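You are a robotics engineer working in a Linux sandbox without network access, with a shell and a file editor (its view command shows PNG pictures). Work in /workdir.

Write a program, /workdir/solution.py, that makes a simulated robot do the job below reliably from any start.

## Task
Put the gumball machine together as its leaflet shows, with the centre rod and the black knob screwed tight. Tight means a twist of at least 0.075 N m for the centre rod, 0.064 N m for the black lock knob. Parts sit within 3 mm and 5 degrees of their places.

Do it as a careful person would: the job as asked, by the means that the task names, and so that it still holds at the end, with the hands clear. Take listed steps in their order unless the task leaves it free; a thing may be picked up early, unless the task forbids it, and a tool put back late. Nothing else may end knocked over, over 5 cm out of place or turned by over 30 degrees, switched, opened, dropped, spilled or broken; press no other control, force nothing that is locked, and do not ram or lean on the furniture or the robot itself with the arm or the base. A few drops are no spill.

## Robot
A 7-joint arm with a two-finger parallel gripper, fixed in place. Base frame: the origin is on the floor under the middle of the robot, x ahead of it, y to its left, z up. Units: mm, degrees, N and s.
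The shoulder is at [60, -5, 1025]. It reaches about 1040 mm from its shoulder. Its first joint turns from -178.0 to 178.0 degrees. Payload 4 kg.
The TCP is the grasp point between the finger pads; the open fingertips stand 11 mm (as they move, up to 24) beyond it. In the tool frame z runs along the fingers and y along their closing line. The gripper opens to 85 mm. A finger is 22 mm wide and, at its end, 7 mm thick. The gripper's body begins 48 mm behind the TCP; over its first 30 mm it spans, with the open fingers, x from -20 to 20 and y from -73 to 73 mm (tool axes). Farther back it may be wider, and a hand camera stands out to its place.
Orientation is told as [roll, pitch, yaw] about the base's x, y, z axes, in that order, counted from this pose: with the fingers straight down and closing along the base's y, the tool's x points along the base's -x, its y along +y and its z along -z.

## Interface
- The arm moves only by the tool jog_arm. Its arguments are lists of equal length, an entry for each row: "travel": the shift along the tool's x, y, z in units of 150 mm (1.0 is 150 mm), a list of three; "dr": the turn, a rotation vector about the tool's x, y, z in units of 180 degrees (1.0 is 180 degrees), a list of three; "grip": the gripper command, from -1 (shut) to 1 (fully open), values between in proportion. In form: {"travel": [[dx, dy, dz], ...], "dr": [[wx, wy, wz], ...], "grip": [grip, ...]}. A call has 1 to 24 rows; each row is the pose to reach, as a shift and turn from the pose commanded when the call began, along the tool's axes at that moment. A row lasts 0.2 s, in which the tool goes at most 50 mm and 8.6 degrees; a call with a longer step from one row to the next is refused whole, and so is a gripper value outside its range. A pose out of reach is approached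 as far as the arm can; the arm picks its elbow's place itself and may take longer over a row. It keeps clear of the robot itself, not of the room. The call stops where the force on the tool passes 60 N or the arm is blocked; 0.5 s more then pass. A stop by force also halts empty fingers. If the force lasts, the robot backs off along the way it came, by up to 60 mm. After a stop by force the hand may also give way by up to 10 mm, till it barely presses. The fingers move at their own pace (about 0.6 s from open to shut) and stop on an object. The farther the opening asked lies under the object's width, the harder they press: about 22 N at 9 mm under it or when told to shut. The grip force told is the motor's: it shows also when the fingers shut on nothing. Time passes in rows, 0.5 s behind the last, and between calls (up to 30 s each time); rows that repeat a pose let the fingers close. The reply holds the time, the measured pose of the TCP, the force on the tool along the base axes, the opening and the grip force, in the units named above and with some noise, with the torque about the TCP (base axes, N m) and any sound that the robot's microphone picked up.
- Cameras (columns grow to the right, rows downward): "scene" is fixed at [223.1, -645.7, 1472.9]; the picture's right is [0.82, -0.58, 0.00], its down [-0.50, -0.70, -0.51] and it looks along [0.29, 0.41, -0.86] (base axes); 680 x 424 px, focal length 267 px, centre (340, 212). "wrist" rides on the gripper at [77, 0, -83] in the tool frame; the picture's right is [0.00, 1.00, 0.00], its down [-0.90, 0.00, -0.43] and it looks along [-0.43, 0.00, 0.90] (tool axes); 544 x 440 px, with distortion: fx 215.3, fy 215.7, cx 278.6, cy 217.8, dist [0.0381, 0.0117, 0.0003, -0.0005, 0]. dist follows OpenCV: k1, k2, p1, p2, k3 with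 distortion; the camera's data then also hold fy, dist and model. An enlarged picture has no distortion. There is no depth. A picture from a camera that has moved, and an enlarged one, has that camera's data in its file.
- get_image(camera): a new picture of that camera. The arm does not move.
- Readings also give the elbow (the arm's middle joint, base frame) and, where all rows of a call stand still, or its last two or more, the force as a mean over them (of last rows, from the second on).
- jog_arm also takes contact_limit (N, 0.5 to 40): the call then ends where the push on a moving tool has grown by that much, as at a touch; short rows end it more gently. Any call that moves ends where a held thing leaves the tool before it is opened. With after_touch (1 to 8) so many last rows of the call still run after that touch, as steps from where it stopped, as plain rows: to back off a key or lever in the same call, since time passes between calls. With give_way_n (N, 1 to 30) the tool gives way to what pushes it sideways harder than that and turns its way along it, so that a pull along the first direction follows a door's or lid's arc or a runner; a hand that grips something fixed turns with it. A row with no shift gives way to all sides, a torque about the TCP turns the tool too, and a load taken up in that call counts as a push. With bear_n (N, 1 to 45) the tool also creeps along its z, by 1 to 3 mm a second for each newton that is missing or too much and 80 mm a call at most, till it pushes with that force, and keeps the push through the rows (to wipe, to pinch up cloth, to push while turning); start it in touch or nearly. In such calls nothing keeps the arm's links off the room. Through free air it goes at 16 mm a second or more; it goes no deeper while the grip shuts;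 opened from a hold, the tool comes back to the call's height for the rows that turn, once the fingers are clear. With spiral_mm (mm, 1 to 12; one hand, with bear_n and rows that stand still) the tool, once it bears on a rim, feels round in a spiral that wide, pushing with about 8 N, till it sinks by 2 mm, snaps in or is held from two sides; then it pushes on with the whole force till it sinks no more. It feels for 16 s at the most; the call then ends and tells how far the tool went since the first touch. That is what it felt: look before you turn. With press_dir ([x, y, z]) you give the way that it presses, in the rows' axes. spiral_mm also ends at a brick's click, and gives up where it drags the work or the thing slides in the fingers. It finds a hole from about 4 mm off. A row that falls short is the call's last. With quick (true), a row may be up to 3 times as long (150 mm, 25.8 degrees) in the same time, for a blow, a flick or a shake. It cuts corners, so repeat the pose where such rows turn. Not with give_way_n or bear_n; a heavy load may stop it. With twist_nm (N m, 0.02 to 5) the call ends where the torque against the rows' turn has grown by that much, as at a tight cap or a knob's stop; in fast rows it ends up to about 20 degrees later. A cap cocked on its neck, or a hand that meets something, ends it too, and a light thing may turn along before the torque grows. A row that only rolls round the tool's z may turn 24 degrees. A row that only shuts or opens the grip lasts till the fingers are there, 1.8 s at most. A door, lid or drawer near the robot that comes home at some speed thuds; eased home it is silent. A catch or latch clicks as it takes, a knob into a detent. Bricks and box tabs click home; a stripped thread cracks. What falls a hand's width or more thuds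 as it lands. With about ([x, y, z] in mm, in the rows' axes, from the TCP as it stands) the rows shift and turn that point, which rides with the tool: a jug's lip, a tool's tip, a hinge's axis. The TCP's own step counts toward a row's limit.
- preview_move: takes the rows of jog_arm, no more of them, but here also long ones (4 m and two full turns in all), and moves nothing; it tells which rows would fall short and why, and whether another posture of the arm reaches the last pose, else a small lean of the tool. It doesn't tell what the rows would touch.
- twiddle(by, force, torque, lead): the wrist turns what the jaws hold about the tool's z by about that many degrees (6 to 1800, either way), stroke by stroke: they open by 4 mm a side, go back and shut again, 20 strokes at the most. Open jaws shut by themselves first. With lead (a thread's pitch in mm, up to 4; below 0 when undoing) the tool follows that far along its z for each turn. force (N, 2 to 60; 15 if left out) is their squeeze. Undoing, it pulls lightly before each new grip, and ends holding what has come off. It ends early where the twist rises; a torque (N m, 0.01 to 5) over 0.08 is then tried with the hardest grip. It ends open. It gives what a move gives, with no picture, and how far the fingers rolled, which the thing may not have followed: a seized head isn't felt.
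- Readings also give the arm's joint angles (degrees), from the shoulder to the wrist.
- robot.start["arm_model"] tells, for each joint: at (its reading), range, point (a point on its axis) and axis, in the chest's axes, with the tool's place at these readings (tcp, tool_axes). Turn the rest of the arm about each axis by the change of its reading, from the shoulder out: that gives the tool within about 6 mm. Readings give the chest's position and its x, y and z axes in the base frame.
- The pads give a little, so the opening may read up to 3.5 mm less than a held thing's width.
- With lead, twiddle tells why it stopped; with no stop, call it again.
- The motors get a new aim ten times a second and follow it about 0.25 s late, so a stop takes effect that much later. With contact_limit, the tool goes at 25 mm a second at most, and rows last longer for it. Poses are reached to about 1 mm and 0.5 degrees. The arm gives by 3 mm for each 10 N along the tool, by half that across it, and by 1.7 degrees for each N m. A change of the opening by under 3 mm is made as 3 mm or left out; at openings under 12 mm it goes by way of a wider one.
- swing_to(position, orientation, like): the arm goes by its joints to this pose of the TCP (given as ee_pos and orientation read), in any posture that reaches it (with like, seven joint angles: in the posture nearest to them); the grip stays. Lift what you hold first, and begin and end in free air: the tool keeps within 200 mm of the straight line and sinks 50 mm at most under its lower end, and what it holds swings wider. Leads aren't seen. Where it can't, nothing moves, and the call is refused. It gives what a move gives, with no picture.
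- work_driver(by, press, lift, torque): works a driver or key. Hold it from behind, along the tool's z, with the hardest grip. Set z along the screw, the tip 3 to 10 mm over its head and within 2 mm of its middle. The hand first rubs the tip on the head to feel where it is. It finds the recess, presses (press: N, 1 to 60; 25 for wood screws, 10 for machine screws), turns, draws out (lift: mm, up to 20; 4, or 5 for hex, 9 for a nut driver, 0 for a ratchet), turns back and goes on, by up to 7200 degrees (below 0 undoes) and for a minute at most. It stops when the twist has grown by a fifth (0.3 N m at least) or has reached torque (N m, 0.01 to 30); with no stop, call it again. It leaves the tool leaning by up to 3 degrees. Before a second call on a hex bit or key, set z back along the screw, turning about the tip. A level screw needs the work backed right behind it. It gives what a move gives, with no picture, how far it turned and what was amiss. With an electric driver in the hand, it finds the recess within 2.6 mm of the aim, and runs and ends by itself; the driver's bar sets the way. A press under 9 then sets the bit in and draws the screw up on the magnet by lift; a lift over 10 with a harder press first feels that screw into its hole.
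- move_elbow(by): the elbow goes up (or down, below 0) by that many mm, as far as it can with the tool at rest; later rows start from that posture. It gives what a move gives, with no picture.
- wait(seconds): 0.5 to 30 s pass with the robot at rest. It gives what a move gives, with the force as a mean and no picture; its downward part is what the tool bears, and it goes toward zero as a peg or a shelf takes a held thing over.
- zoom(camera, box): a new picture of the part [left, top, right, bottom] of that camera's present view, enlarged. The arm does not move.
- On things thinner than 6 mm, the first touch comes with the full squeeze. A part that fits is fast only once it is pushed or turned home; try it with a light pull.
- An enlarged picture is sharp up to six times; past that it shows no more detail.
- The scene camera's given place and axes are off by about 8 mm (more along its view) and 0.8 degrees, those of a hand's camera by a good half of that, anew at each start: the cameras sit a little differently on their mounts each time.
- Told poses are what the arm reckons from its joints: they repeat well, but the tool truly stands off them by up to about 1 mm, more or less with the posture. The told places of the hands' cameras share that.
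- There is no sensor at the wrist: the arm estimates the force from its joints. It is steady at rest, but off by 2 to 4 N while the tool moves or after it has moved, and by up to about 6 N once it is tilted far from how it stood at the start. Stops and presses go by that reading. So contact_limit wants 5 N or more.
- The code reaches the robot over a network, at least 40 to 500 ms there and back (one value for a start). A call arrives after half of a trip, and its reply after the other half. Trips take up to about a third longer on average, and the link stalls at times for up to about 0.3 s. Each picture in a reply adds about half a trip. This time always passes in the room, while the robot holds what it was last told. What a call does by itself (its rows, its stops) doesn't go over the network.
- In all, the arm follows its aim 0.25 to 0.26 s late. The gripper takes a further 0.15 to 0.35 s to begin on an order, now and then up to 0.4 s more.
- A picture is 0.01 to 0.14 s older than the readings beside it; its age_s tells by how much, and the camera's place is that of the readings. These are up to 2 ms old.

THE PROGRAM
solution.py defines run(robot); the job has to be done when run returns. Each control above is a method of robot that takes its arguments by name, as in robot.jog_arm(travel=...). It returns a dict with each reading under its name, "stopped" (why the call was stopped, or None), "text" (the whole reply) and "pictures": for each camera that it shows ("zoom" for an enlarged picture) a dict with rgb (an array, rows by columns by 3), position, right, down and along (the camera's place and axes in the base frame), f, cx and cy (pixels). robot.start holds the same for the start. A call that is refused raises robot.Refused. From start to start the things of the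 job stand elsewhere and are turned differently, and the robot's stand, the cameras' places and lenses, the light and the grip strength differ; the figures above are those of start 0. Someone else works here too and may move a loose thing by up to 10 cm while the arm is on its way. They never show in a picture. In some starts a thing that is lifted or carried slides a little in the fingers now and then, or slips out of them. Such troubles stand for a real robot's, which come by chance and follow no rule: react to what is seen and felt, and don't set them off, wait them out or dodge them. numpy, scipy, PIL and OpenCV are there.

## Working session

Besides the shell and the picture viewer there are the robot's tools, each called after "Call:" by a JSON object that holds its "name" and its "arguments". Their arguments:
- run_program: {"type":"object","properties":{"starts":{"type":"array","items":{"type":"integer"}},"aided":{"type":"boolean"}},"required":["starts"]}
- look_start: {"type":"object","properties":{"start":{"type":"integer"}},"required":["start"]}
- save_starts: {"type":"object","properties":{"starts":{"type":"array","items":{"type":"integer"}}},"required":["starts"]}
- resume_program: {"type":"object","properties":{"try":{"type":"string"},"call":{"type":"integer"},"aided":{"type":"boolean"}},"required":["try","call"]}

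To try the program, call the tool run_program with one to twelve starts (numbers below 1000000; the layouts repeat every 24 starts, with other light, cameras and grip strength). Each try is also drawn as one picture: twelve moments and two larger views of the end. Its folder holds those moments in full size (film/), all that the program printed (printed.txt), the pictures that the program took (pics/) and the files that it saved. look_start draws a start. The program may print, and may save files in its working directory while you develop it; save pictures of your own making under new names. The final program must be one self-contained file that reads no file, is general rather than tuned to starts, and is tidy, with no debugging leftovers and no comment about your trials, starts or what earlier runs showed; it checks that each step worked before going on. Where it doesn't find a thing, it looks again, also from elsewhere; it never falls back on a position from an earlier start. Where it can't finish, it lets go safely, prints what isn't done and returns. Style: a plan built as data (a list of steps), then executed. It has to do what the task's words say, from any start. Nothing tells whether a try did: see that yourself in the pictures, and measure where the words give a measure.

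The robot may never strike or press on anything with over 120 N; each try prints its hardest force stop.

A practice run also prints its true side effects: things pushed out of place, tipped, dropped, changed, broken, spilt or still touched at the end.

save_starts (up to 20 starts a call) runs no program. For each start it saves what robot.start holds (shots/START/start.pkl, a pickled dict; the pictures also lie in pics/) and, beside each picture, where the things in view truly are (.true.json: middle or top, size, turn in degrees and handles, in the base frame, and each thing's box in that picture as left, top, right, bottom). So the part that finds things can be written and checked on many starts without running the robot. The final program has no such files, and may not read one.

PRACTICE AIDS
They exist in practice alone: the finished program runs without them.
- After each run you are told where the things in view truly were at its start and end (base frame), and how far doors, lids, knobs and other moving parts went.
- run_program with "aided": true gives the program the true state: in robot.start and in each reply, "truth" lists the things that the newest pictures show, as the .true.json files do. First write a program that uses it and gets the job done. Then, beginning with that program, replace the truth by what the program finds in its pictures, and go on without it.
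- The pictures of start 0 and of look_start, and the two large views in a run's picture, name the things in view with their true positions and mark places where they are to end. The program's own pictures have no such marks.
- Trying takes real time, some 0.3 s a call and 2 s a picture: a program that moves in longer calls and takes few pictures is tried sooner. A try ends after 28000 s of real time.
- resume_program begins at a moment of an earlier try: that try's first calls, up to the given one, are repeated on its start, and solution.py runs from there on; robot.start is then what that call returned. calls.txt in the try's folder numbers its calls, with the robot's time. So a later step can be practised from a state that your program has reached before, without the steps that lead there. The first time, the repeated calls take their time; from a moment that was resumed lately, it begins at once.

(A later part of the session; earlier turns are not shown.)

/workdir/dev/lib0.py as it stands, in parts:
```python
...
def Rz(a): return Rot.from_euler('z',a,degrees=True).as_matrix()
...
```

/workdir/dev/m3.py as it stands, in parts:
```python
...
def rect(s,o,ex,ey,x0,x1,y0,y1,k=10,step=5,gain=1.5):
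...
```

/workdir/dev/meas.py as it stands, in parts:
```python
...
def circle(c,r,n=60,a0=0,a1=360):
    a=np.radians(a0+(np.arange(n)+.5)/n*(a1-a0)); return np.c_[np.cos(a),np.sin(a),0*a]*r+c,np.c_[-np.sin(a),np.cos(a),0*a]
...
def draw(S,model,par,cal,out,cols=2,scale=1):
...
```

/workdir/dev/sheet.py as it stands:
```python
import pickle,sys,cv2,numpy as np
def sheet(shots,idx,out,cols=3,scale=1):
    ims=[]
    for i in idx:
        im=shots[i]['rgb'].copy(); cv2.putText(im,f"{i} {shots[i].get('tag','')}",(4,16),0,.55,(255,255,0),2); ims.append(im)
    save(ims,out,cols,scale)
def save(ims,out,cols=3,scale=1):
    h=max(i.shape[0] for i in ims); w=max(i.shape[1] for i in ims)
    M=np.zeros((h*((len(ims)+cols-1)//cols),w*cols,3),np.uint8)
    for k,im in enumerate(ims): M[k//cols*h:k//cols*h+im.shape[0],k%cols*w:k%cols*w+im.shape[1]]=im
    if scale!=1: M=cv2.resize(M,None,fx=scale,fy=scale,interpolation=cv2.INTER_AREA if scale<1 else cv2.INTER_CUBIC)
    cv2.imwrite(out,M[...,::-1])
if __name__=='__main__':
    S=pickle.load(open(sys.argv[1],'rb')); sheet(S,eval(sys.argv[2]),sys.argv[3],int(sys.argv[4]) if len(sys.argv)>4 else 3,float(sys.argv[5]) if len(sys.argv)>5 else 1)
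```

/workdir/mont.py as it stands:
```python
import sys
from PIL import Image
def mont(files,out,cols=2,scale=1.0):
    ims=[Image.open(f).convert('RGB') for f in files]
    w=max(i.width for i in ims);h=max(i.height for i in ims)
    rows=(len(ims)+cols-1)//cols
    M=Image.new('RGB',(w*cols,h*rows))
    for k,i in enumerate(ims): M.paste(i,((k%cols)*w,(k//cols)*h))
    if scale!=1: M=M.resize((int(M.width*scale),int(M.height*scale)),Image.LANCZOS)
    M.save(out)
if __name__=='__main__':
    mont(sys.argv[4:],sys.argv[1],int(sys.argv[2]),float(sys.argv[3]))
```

```bash
cd /workdir; head -14 runs/006_start6/printed.txt | cut -c1-250; tail -14 runs/006_start6/calls.txt; python3 -c "
import pickle;S=pickle.load(open('runs/006_start6/shots.pkl','rb'));print([(i,s['tag'],round(s['f'])) for i,s in enumerate(S)])"; python3 dev/sheet.py runs/006_start6/shots.pkl "[3,4,5,6,7,8,9,11,13,15,16,17]" tmp/a.png 4 0.75
```

```text
[ 404.42143951 -404.8203411   868.43446709] [-81.7  41.8 -41.3 133.9 -23.  -42.6  38.8]
[ 467.05908322 -408.53155451  886.18871925] [-91.1  45.5 -48.4 120.9  -8.3 -17.8  49.5]
[ 521.85389486 -434.0827948   931.44877823] [-52.1  37.5  -8.9  78.9  -2.4  45.4  22.5]
1 85.2 0.1
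0.4 60.4 0.0
-0.2 34.4 0.1
-0.7 13.2 0.0
-1 0.0 21.5
SHORT (array([  27.8,  -18.9, -141.7]), array([ 5.789e+01,  4.863e+01, -2.000e-02])) ['out of reach, approached as far as the arm can: row 1 (row 1: joint 4 at its end (1 is at the shoulder); short by 7.0 mm and 4.0 degrees)']
STOP short
clock: 67.6
ee_pos: [379.3, -587.5, 869.5]
orientation: [0.0, 0.2, 40.0]
force: [-1.2, 0.2, 0.2]
40 62.4 s jog_arm
41 65.8 s jog_arm
42 67.6 s jog_arm
43 70.0 s jog_arm
44 71.8 s wait
45 73.6 s jog_arm
46 75.4 s wait
47 75.7 s get_image
48 79.2 s jog_arm
49 83.2 s jog_arm
50 85.4 s jog_arm
51 88.3 s jog_arm
52 89.7 s jog_arm
53 90.0 s get_image
[(0, 'body', 648), (1, 'body', 648), (2, 'body', 651), (3, 'rod', 585), (4, 'rod', 1673), (5, 'rod', 1222), (6, 'globe', 706), (7, 'globe', 1140), (8, 'globe', 971), (9, 'globe', 702), (10, 'g1.0', 215), (11, 'scene', 747), (12, 'g0.4', 215), (13, 'g-0.2', 215), (14, 'g-0.7', 215), (15, 'g-1.0', 215), (16, 'scene', 747), (17, 'up', 215), (18, 'lift', 215), (19, 'end', 215)]
```

View /workdir/tmp/a.png

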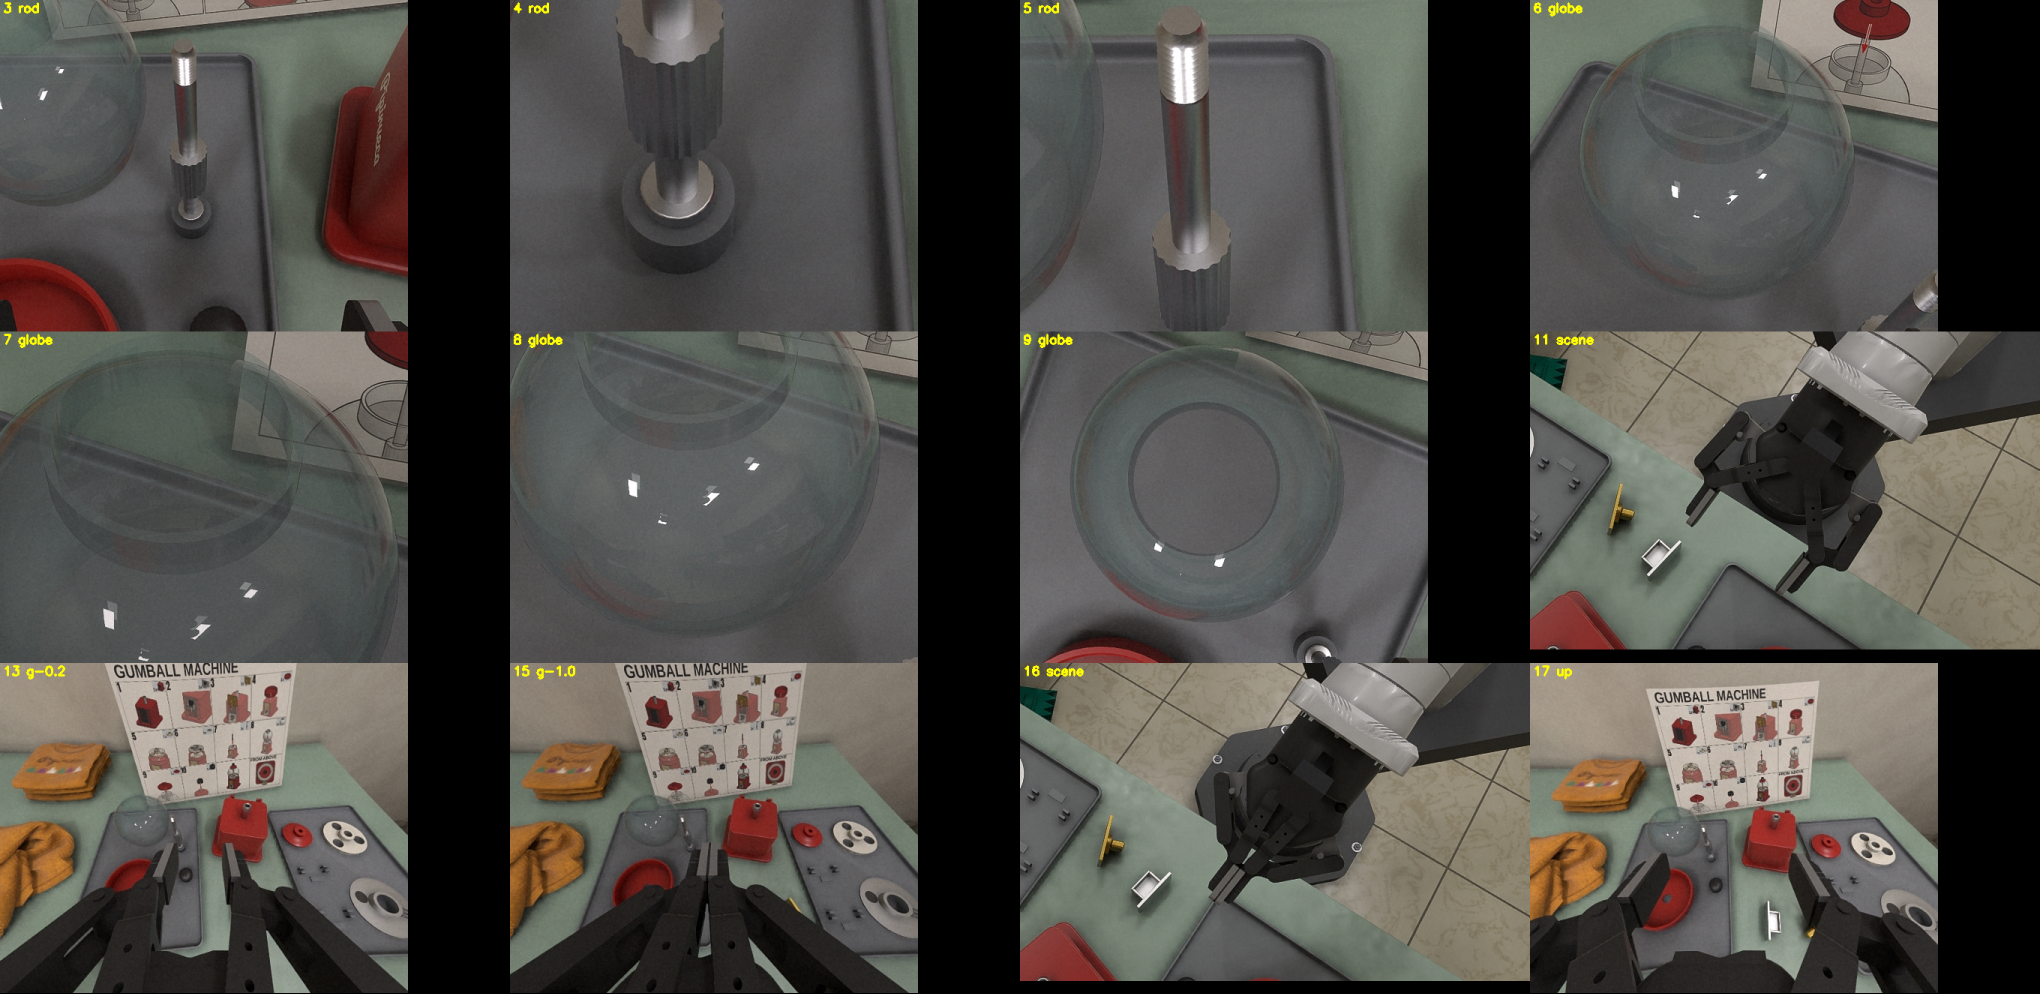

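```bash
cd /workdir; cat > solution.py <<'EOF'
def show(r): print([l for l in r['text'].split('\n') if not l.startswith(('chest','elbow','joint'))])
def run(robot):
    print(robot.start.keys())
    def up(ds,**kw): show(robot.jog_arm(travel=[[0,0,-d/150] for d in ds],dr=[[0,0,0]]*len(ds),grip=[-1]*len(ds),**kw))
    up([6.25,12.5,18.75,25,25]); show(robot.wait(seconds=2)); up([0]); up([0,0,0,0,0]); up([5]); up([5,5,5]); up([-10,-10,-10]); up([-10,-10,-10]);up([-10,-10,-10]);up([-5,-5,-5])
EOF
```

```text
(no output)
```

Call:
{"name": "resume_program", "arguments": {"try": "runs/006_start6", "call": 44}}

```text
start 6: the program ran to its end; ended at 88 s after 10 calls; force stops 0; side effects: gb body is still touched; picture: runs/007_start6/film.png
truly, at the start (base frame, mm): red machine body middle [380.0, -590.0, 804.0], turned 30.0 degrees; gumball chute middle [280.0, -455.0, 757.0], turned -55.0 degrees; coin mechanism middle [217.0, -487.0, 762.0], turned 156.0 degrees; red hopper middle [472.0, -350.0, 756.0], turned -47.0 degrees; white dosing wheel middle [179.0, -754.0, 755.0], turned -40.0 degrees; silver brush plate middle [83.0, -641.0, 751.0], turned -163.0 degrees; clear globe middle [571.0, -457.0, 796.0], turned -135.0 degrees; red globe lid middle [267.0, -687.0, 757.0], turned -135.0 degrees; centre rod middle [468.0, -473.0, 812.0], turned -136.0 degrees; black lock knob middle [412.0, -433.0, 753.0], turned 141.0 degrees; grey parts tray middle [166.0, -682.0, 748.0], turned -135.0 degrees
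truly, at the end (base frame, mm): red machine body middle [376.0, -584.0, 805.0], turned 30.0 degrees; gumball chute middle [280.0, -455.0, 757.0], turned -55.0 degrees; coin mechanism middle [217.0, -487.0, 762.0], turned 156.0 degrees; red hopper middle [472.0, -350.0, 756.0], turned -47.0 degrees; white dosing wheel middle [179.0, -754.0, 755.0], turned -40.0 degrees; silver brush plate middle [83.0, -641.0, 751.0], turned -163.0 degrees; clear globe middle [571.0, -457.0, 796.0], turned -135.0 degrees; red globe lid middle [267.0, -687.0, 757.0], turned -135.0 degrees; centre rod middle [468.0, -473.0, 812.0], turned -136.0 degrees; black lock knob middle [412.0, -433.0, 753.0], turned 141.0 degrees; grey parts tray middle [498.0, -396.0, 749.0], turned -136.0 degrees; gumball machine leaflet middle [584.0, -733.0, 873.0], turned -128.0 degrees; grey parts tray middle [166.0, -682.0, 748.0], turned -135.0 degrees
', 'clock', 'ee_pos', 'orientation', 'force', 'mean force', 'torque', 'opening', 'gripper_force', 'joint angles', 'elbow', 'chest position', 'chest axes', 'pictures', 'arm_model'])
['clock: 73.6', 'ee_pos: [376.6, -584.5, 871.1]', 'orientation: [1.7, -0.2, 40.0]', 'force: [-0.7, -0.5, -15.1]', 'torque: [0.28, -0.3, -0.01]', 'opening: 15.6', 'gripper_force: 28.6']
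['clock: 76.4', 'ee_pos: [376.6, -584.5, 871.1]', 'orientation: [1.6, -0.1, 40.0]', 'force: [-1.0, -0.6, -14.0]', 'mean force: [-0.94, -0.49, -14.33]', 'torque: [0.29, -0.34, -0.01]', 'opening: 15.6', 'gripper_force: 28.7']
['clock: 77.4', 'ee_pos: [376.6, -584.6, 871.1]', 'orientation: [1.6, -0.1, 40.0]', 'force: [-0.8, -0.6, -14.2]', 'mean force: [-0.99, -0.56, -14.37]', 'torque: [0.28, -0.29, 0.0]', 'opening: 15.6', 'gripper_force: 29.1']
['clock: 79.2', 'ee_pos: [376.6, -584.6, 871.1]', 'orientation: [1.6, -0.1, 40.0]', 'force: [-0.9, -0.6, -13.9]', 'mean force: [-0.93, -0.66, -14.5]', 'torque: [0.23, -0.3, -0.03]', 'opening: 15.6', 'gripper_force: 28.6']
['clock: 80.2', 'ee_pos: [376.6, -584.2, 871.3]', 'orientation: [1.8, -0.2, 40.0]', 'force: [-0.9, -0.8, -14.5]', 'torque: [0.15, -0.43, 0.08]', 'opening: 15.6', 'gripper_force: 28.6']
['clock: 82.0', 'ee_pos: [376.4, -583.8, 871.5]', 'orientation: [2.0, -0.3, 40.0]', 'force: [-3.6, 3.0, -5.3]', 'mean force: [-0.79, -0.43, -14.36]', 'torque: [-0.11, -0.35, 0.05]', 'opening: 15.6', 'gripper_force: 28.6', 'stops so far: 1', 'stopped in row 3: the arm was blocked; the commanded pose is now the measured one']
['clock: 83.4', 'ee_pos: [375.9, -582.8, 871.1]', 'orientation: [1.7, -0.3, 39.9]', 'force: [-5.5, 6.7, 7.6]', 'mean force: [-5.54, 6.65, 7.25]', 'torque: [0.11, -0.43, -0.05]', 'opening: 15.6', 'gripper_force: 28.7', 'stops so far: 1']
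['clock: 84.8', 'ee_pos: [375.6, -582.3, 870.8]', 'orientation: [1.6, -0.2, 39.9]', 'force: [-8.7, 12.4, 20.6]', 'mean force: [-8.67, 12.31, 20.42]', 'torque: [0.21, -0.35, -0.09]', 'opening: 15.6', 'gripper_force: 29.5', 'stops so far: 1']
['clock: 86.2', 'ee_pos: [374.6, -582.5, 863.7]', 'orientation: [1.3, -0.1, 39.9]', 'force: [-8.6, 13.8, 22.6]', 'mean force: [-9.12, 14.44, 23.49]', 'torque: [0.1, 0.0, 0.14]', 'opening: 15.6', 'gripper_force: 29.3', 'stops so far: 1']
['clock: 87.6', 'ee_pos: [374.3, -582.8, 859.9]', 'orientation: [1.2, -0.2, 39.9]', 'force: [-8.9, 14.2, 23.3]', 'mean force: [-9.25, 13.94, 23.44]', 'torque: [0.05, 0.02, -0.06]', 'opening: 15.6', 'gripper_force: 28.8', 'stops so far: 1']
```

```bash
cd /workdir; cat > dev/m4.py <<'EOF'
import m3
from m3 import *
B=pickle.load(open('runs/006_start6/shots.pkl','rb'))
S={i:B[i] for i in range(3)}
def body(p,i,C):
    R=Rz(p['yaw']); o=np.array([p['x'],p['y'],0]); w=d=47.55; rc=12; z=p['z']-35
    L=[circle([0,0,p['z']],6.4,30),circle([0,0,p['z']],5.3,30),seg([w,-d+rc,z],[w,d-rc,z],25),seg([-w,-d+rc,z],[-w,d-rc,z],25),seg([-w+rc,d,z],[w-rc,d,z],25),seg([-w+rc,-d,z],[w-rc,-d,z],25)]
    return [(P@R.T+o,T@R.T) for P,T in L]
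p,cal=fit(S,body,dict(x=378.5,y=-587.4,z=869,yaw=30),['x','y','yaw'],np.zeros(6),True,ranges=(25,20,14,8,5,3,2))
m3.cal=cal
def vert(s,c,x0,x1,y0,y1,k,step,gain):
    C,_=cam(s,cal); d=np.array(c)-C; d[2]=0; d/=np.linalg.norm(d); return rect(s,np.array(c,float),np.cross(d,[0,0,1]),np.array([0,0,1.]),x0,x1,y0,y1,k,step,gain)
def rod(p,i,C):
    o=np.array([p['x'],p['y'],748]); d=o-C; d[2]=0; d/=np.linalg.norm(d); e=np.cross(d,[0,0,1]); a=np.degrees(np.arctan2(-d[1],-d[0]))
    L=[circle(o+[0,0,p['zt']],p['rt'],30),circle(o+[0,0,p['k1']],p['rk'],30,a-110,a+110),circle(o+[0,0,p['k0']],p['rk'],20,a-60,a+60),circle(o+[0,0,p['c1']],p['rc'],30,a-100,a+100),circle(o+[0,0,p['s1']],p['rs'],30,a-100,a+100),circle(o+[0,0,p['t0']],p['r'],10,a-60,a+60)]
    for sg in (1,-1): L+=[seg(o+e*sg*p['r']+[0,0,80],o+e*sg*p['r']+[0,0,122],20),seg(o+e*sg*p['rk']+[0,0,42],o+e*sg*p['rk']+[0,0,62],20)]
    return L
Sx={i:B[i] for i in (3,4,5)}
q=dict(x=468,y=-473,zt=127,rt=3,k0=36,k1=68,rk=8,c1=12,rc=7,s1=10,rs=11,r=4,t0=110)
q,_=fit(Sx,rod,q,['x','y'],cal,ranges=(20,14,8))
q,_=fit(Sx,rod,q,[k for k in q if k!='zt'],cal,ranges=(20,14,8,5,3))
draw(Sx,rod,q,cal,'tmp/m_a.png',3)
def globe(p,i,C):
    o=np.array([p['x'],p['y'],744]); c=o+[0,0,p['zc']]; d=c-C; D=np.linalg.norm(d); d/=D; e=np.cross(d,[1,0,0]); e/=np.linalg.norm(e); f=np.cross(d,e); R=p['R']
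    a=np.linspace(0,6.28,90)[:,None]; sil=(c-d*R*R/D+(e*np.cos(a)+f*np.sin(a))*R*np.sqrt(1-(R/D)**2),-e*np.sin(a)+f*np.cos(a))
    return [sil,circle(o+[0,0,p['zt']],p['ro'],50),circle(o+[0,0,p['zt']],p['ri'],50),circle(o+[0,0,p['zn']],p['ro'],50)]
Sx={i:B[i] for i in (6,7,9)}
for s in Sx.values(): s['rgb']=np.clip((s['rgb'].astype(float)-50)*3.5,0,255).astype(np.uint8)
q=dict(x=571,y=-457,zc=42,R=61,zt=104,ro=28,ri=26,zn=96)
q,_=fit(Sx,globe,q,['x','y','zc'],cal,ranges=(10,8))
q,_=fit(Sx,globe,q,list(q),cal,ranges=(8,5,3))
draw(Sx,globe,q,cal,'tmp/m_b.png',3)
EOF
python3 dev/m4.py && python3 mont.py tmp/a.png 1 1 tmp/m_a.png tmp/m_b.png
```

```text
{'x': 378.48, 'y': -588.42, 'yaw': 27.16} cal [ 6.9  -0.45  2.26 -1.17 -0.3   2.18] med 0.4 402
{'x': 469.45, 'y': -475.03} cal [ 6.9  -0.45  2.26 -1.17 -0.3   2.18] med 2.52 500
{'x': 469.07, 'y': -474.32, 'rt': 4.83, 'k0': 38.79, 'k1': 69.49, 'rk': 8.25, 'c1': 7.45, 'rc': 5.26, 's1': 14.39, 'rs': 8.65, 'r': 3.1, 't0': 113.21} cal [ 6.9  -0.45  2.26 -1.17 -0.3   2.18] med 0.82 488
{'x': 571.13, 'y': -457.66, 'zc': 42.28} cal [ 6.9  -0.45  2.26 -1.17 -0.3   2.18] med 2.14 670
{'x': 571.91, 'y': -458.1, 'zc': 40.54, 'R': 61.32, 'zt': 102.4, 'ro': 27.58, 'ri': 26.47, 'zn': 96.08} cal [ 6.9  -0.45  2.26 -1.17 -0.3   2.18] med 0.97 665
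```

View /workdir/tmp/a.png

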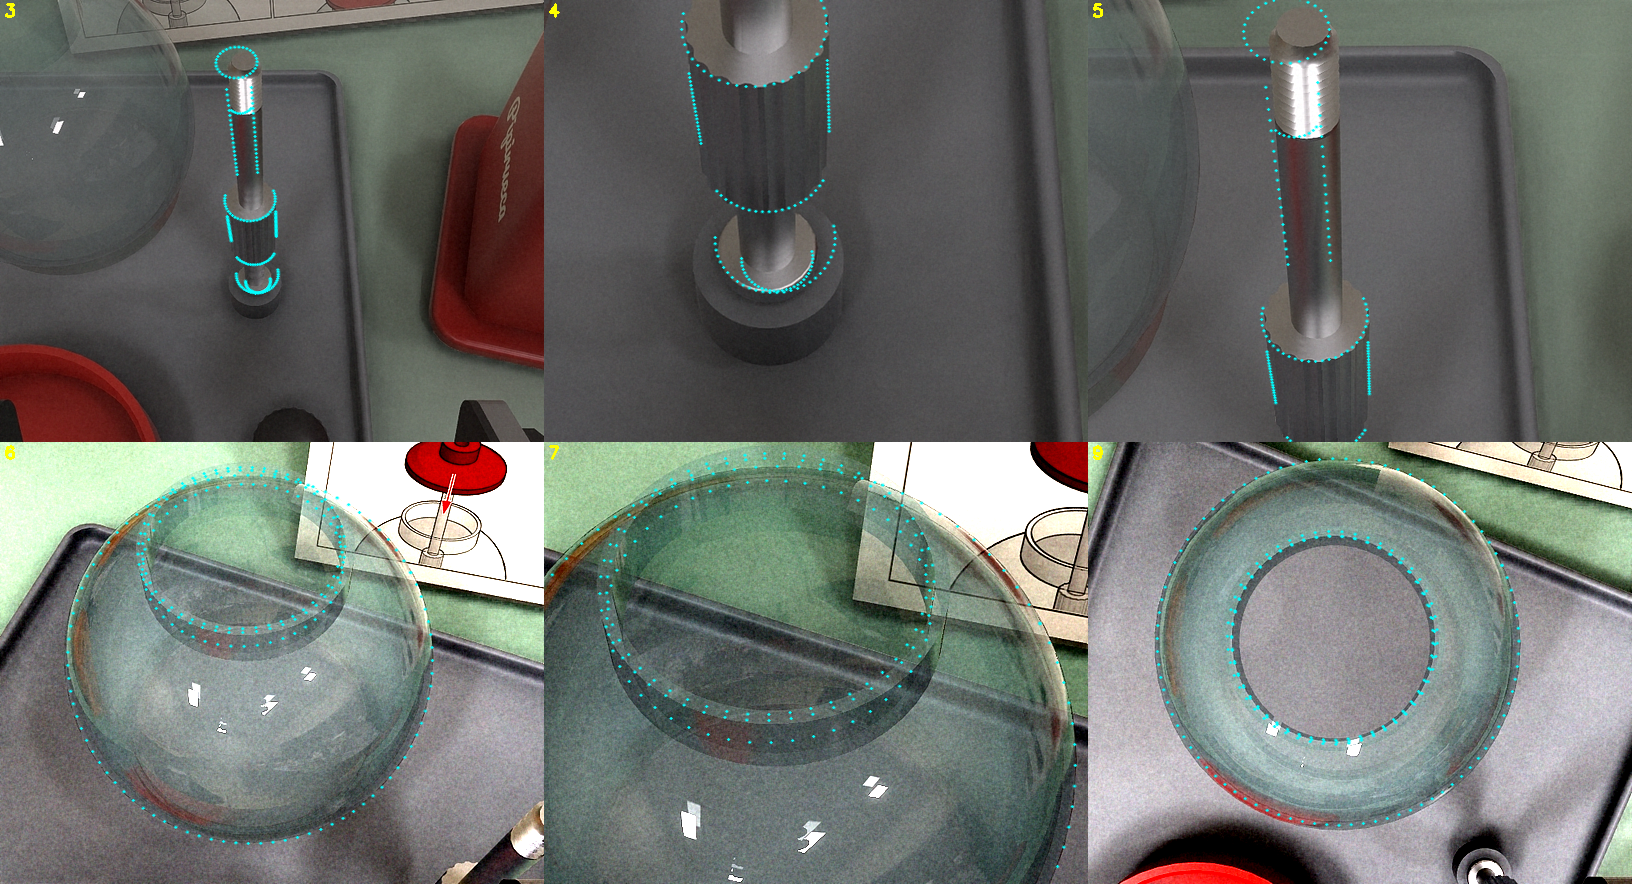

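```bash
cd /workdir; python3 - <<'EOF'
import pickle,numpy as np
from scipy.spatial.transform import Rotation as Rot
np.set_printoptions(suppress=True,precision=2,linewidth=150)
R0=np.diag([-1.,1,-1])
for f in ('runs/005_start0/shots.pkl','runs/006_start6/shots.pkl'):
    L=[]
    for s in pickle.load(open(f,'rb')):
        if s['tag']=='scene': continue
        M=np.array([s['right'],s['down'],s['along']]).T
        L.append(np.r_[s['R'].T@(s['position']-s['p']),Rot.from_matrix(s['R'].T@M).as_euler('zyx',degrees=True)])
    L=np.array(L); print(L.mean(0),L.std(0)); print(L[::7])
for k in range(0,20,3):
    d=pickle.load(open(f'shots/{k}/start.pkl','rb')); s=d['pictures']['wrist']; R=Rot.from_euler('xyz',d['orientation'],degrees=True).as_matrix()@R0
    print(k,R.T@(s['position']-d['ee_pos']),s['f'],s['cx'],s['cy'],s['dist'])
EOF
```

```text
[ 77.32  -0.57 -82.43  90.   -25.46   0.03] [0.77 0.64 0.24 0.03 0.05 0.04]
[[ 75.95   1.11 -82.3   89.99 -25.54  -0.01]
 [ 78.27  -0.07 -82.54  90.02 -25.45   0.04]
 [ 78.2   -0.   -82.34  90.06 -25.43   0.04]
 [ 76.79  -1.27 -82.37  89.97 -25.45   0.02]
 [ 76.51  -1.   -82.26  90.03 -25.44   0.04]
 [ 76.93  -0.98 -82.3   89.98 -25.52   0.09]
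 [ 78.02  -0.66 -82.42  90.03 -25.48   0.04]]
[ 77.11   0.34 -82.13  89.94 -25.51  -0.03] [0.34 0.61 0.27 0.02 0.04 0.04]
[[ 76.77  -0.92 -82.61  89.96 -25.44   0.02]
 [ 77.22   1.03 -82.02  89.95 -25.57  -0.06]
 [ 76.96   0.13 -81.9   89.95 -25.51  -0.04]]
0 [ 76.2   0.7 -82.3] 215.3 278.6 217.8 [ 0.04  0.01  0.   -0.    0.  ]
3 [ 76.3  -0.4 -82.6] 215.3 278.6 217.8 [ 0.04  0.01  0.   -0.    0.  ]
6 [ 76.5  -1.1 -82.7] 215.3 278.6 217.8 [ 0.04  0.01  0.   -0.    0.  ]
9 [ 77.5  -0.7 -82.6] 215.3 278.6 217.8 [ 0.04  0.01  0.   -0.    0.  ]
12 [ 77.3   -0.66 -82.4 ] 215.3 278.6 217.8 [ 0.04  0.01  0.   -0.    0.  ]
15 [ 77.4  -1.1 -82.2] 215.3 278.6 217.8 [ 0.04  0.01  0.   -0.    0.  ]
18 [ 78.3   0.8 -82.5] 215.3 278.6 217.8 [ 0.04  0.01  0.   -0.    0.  ]
```

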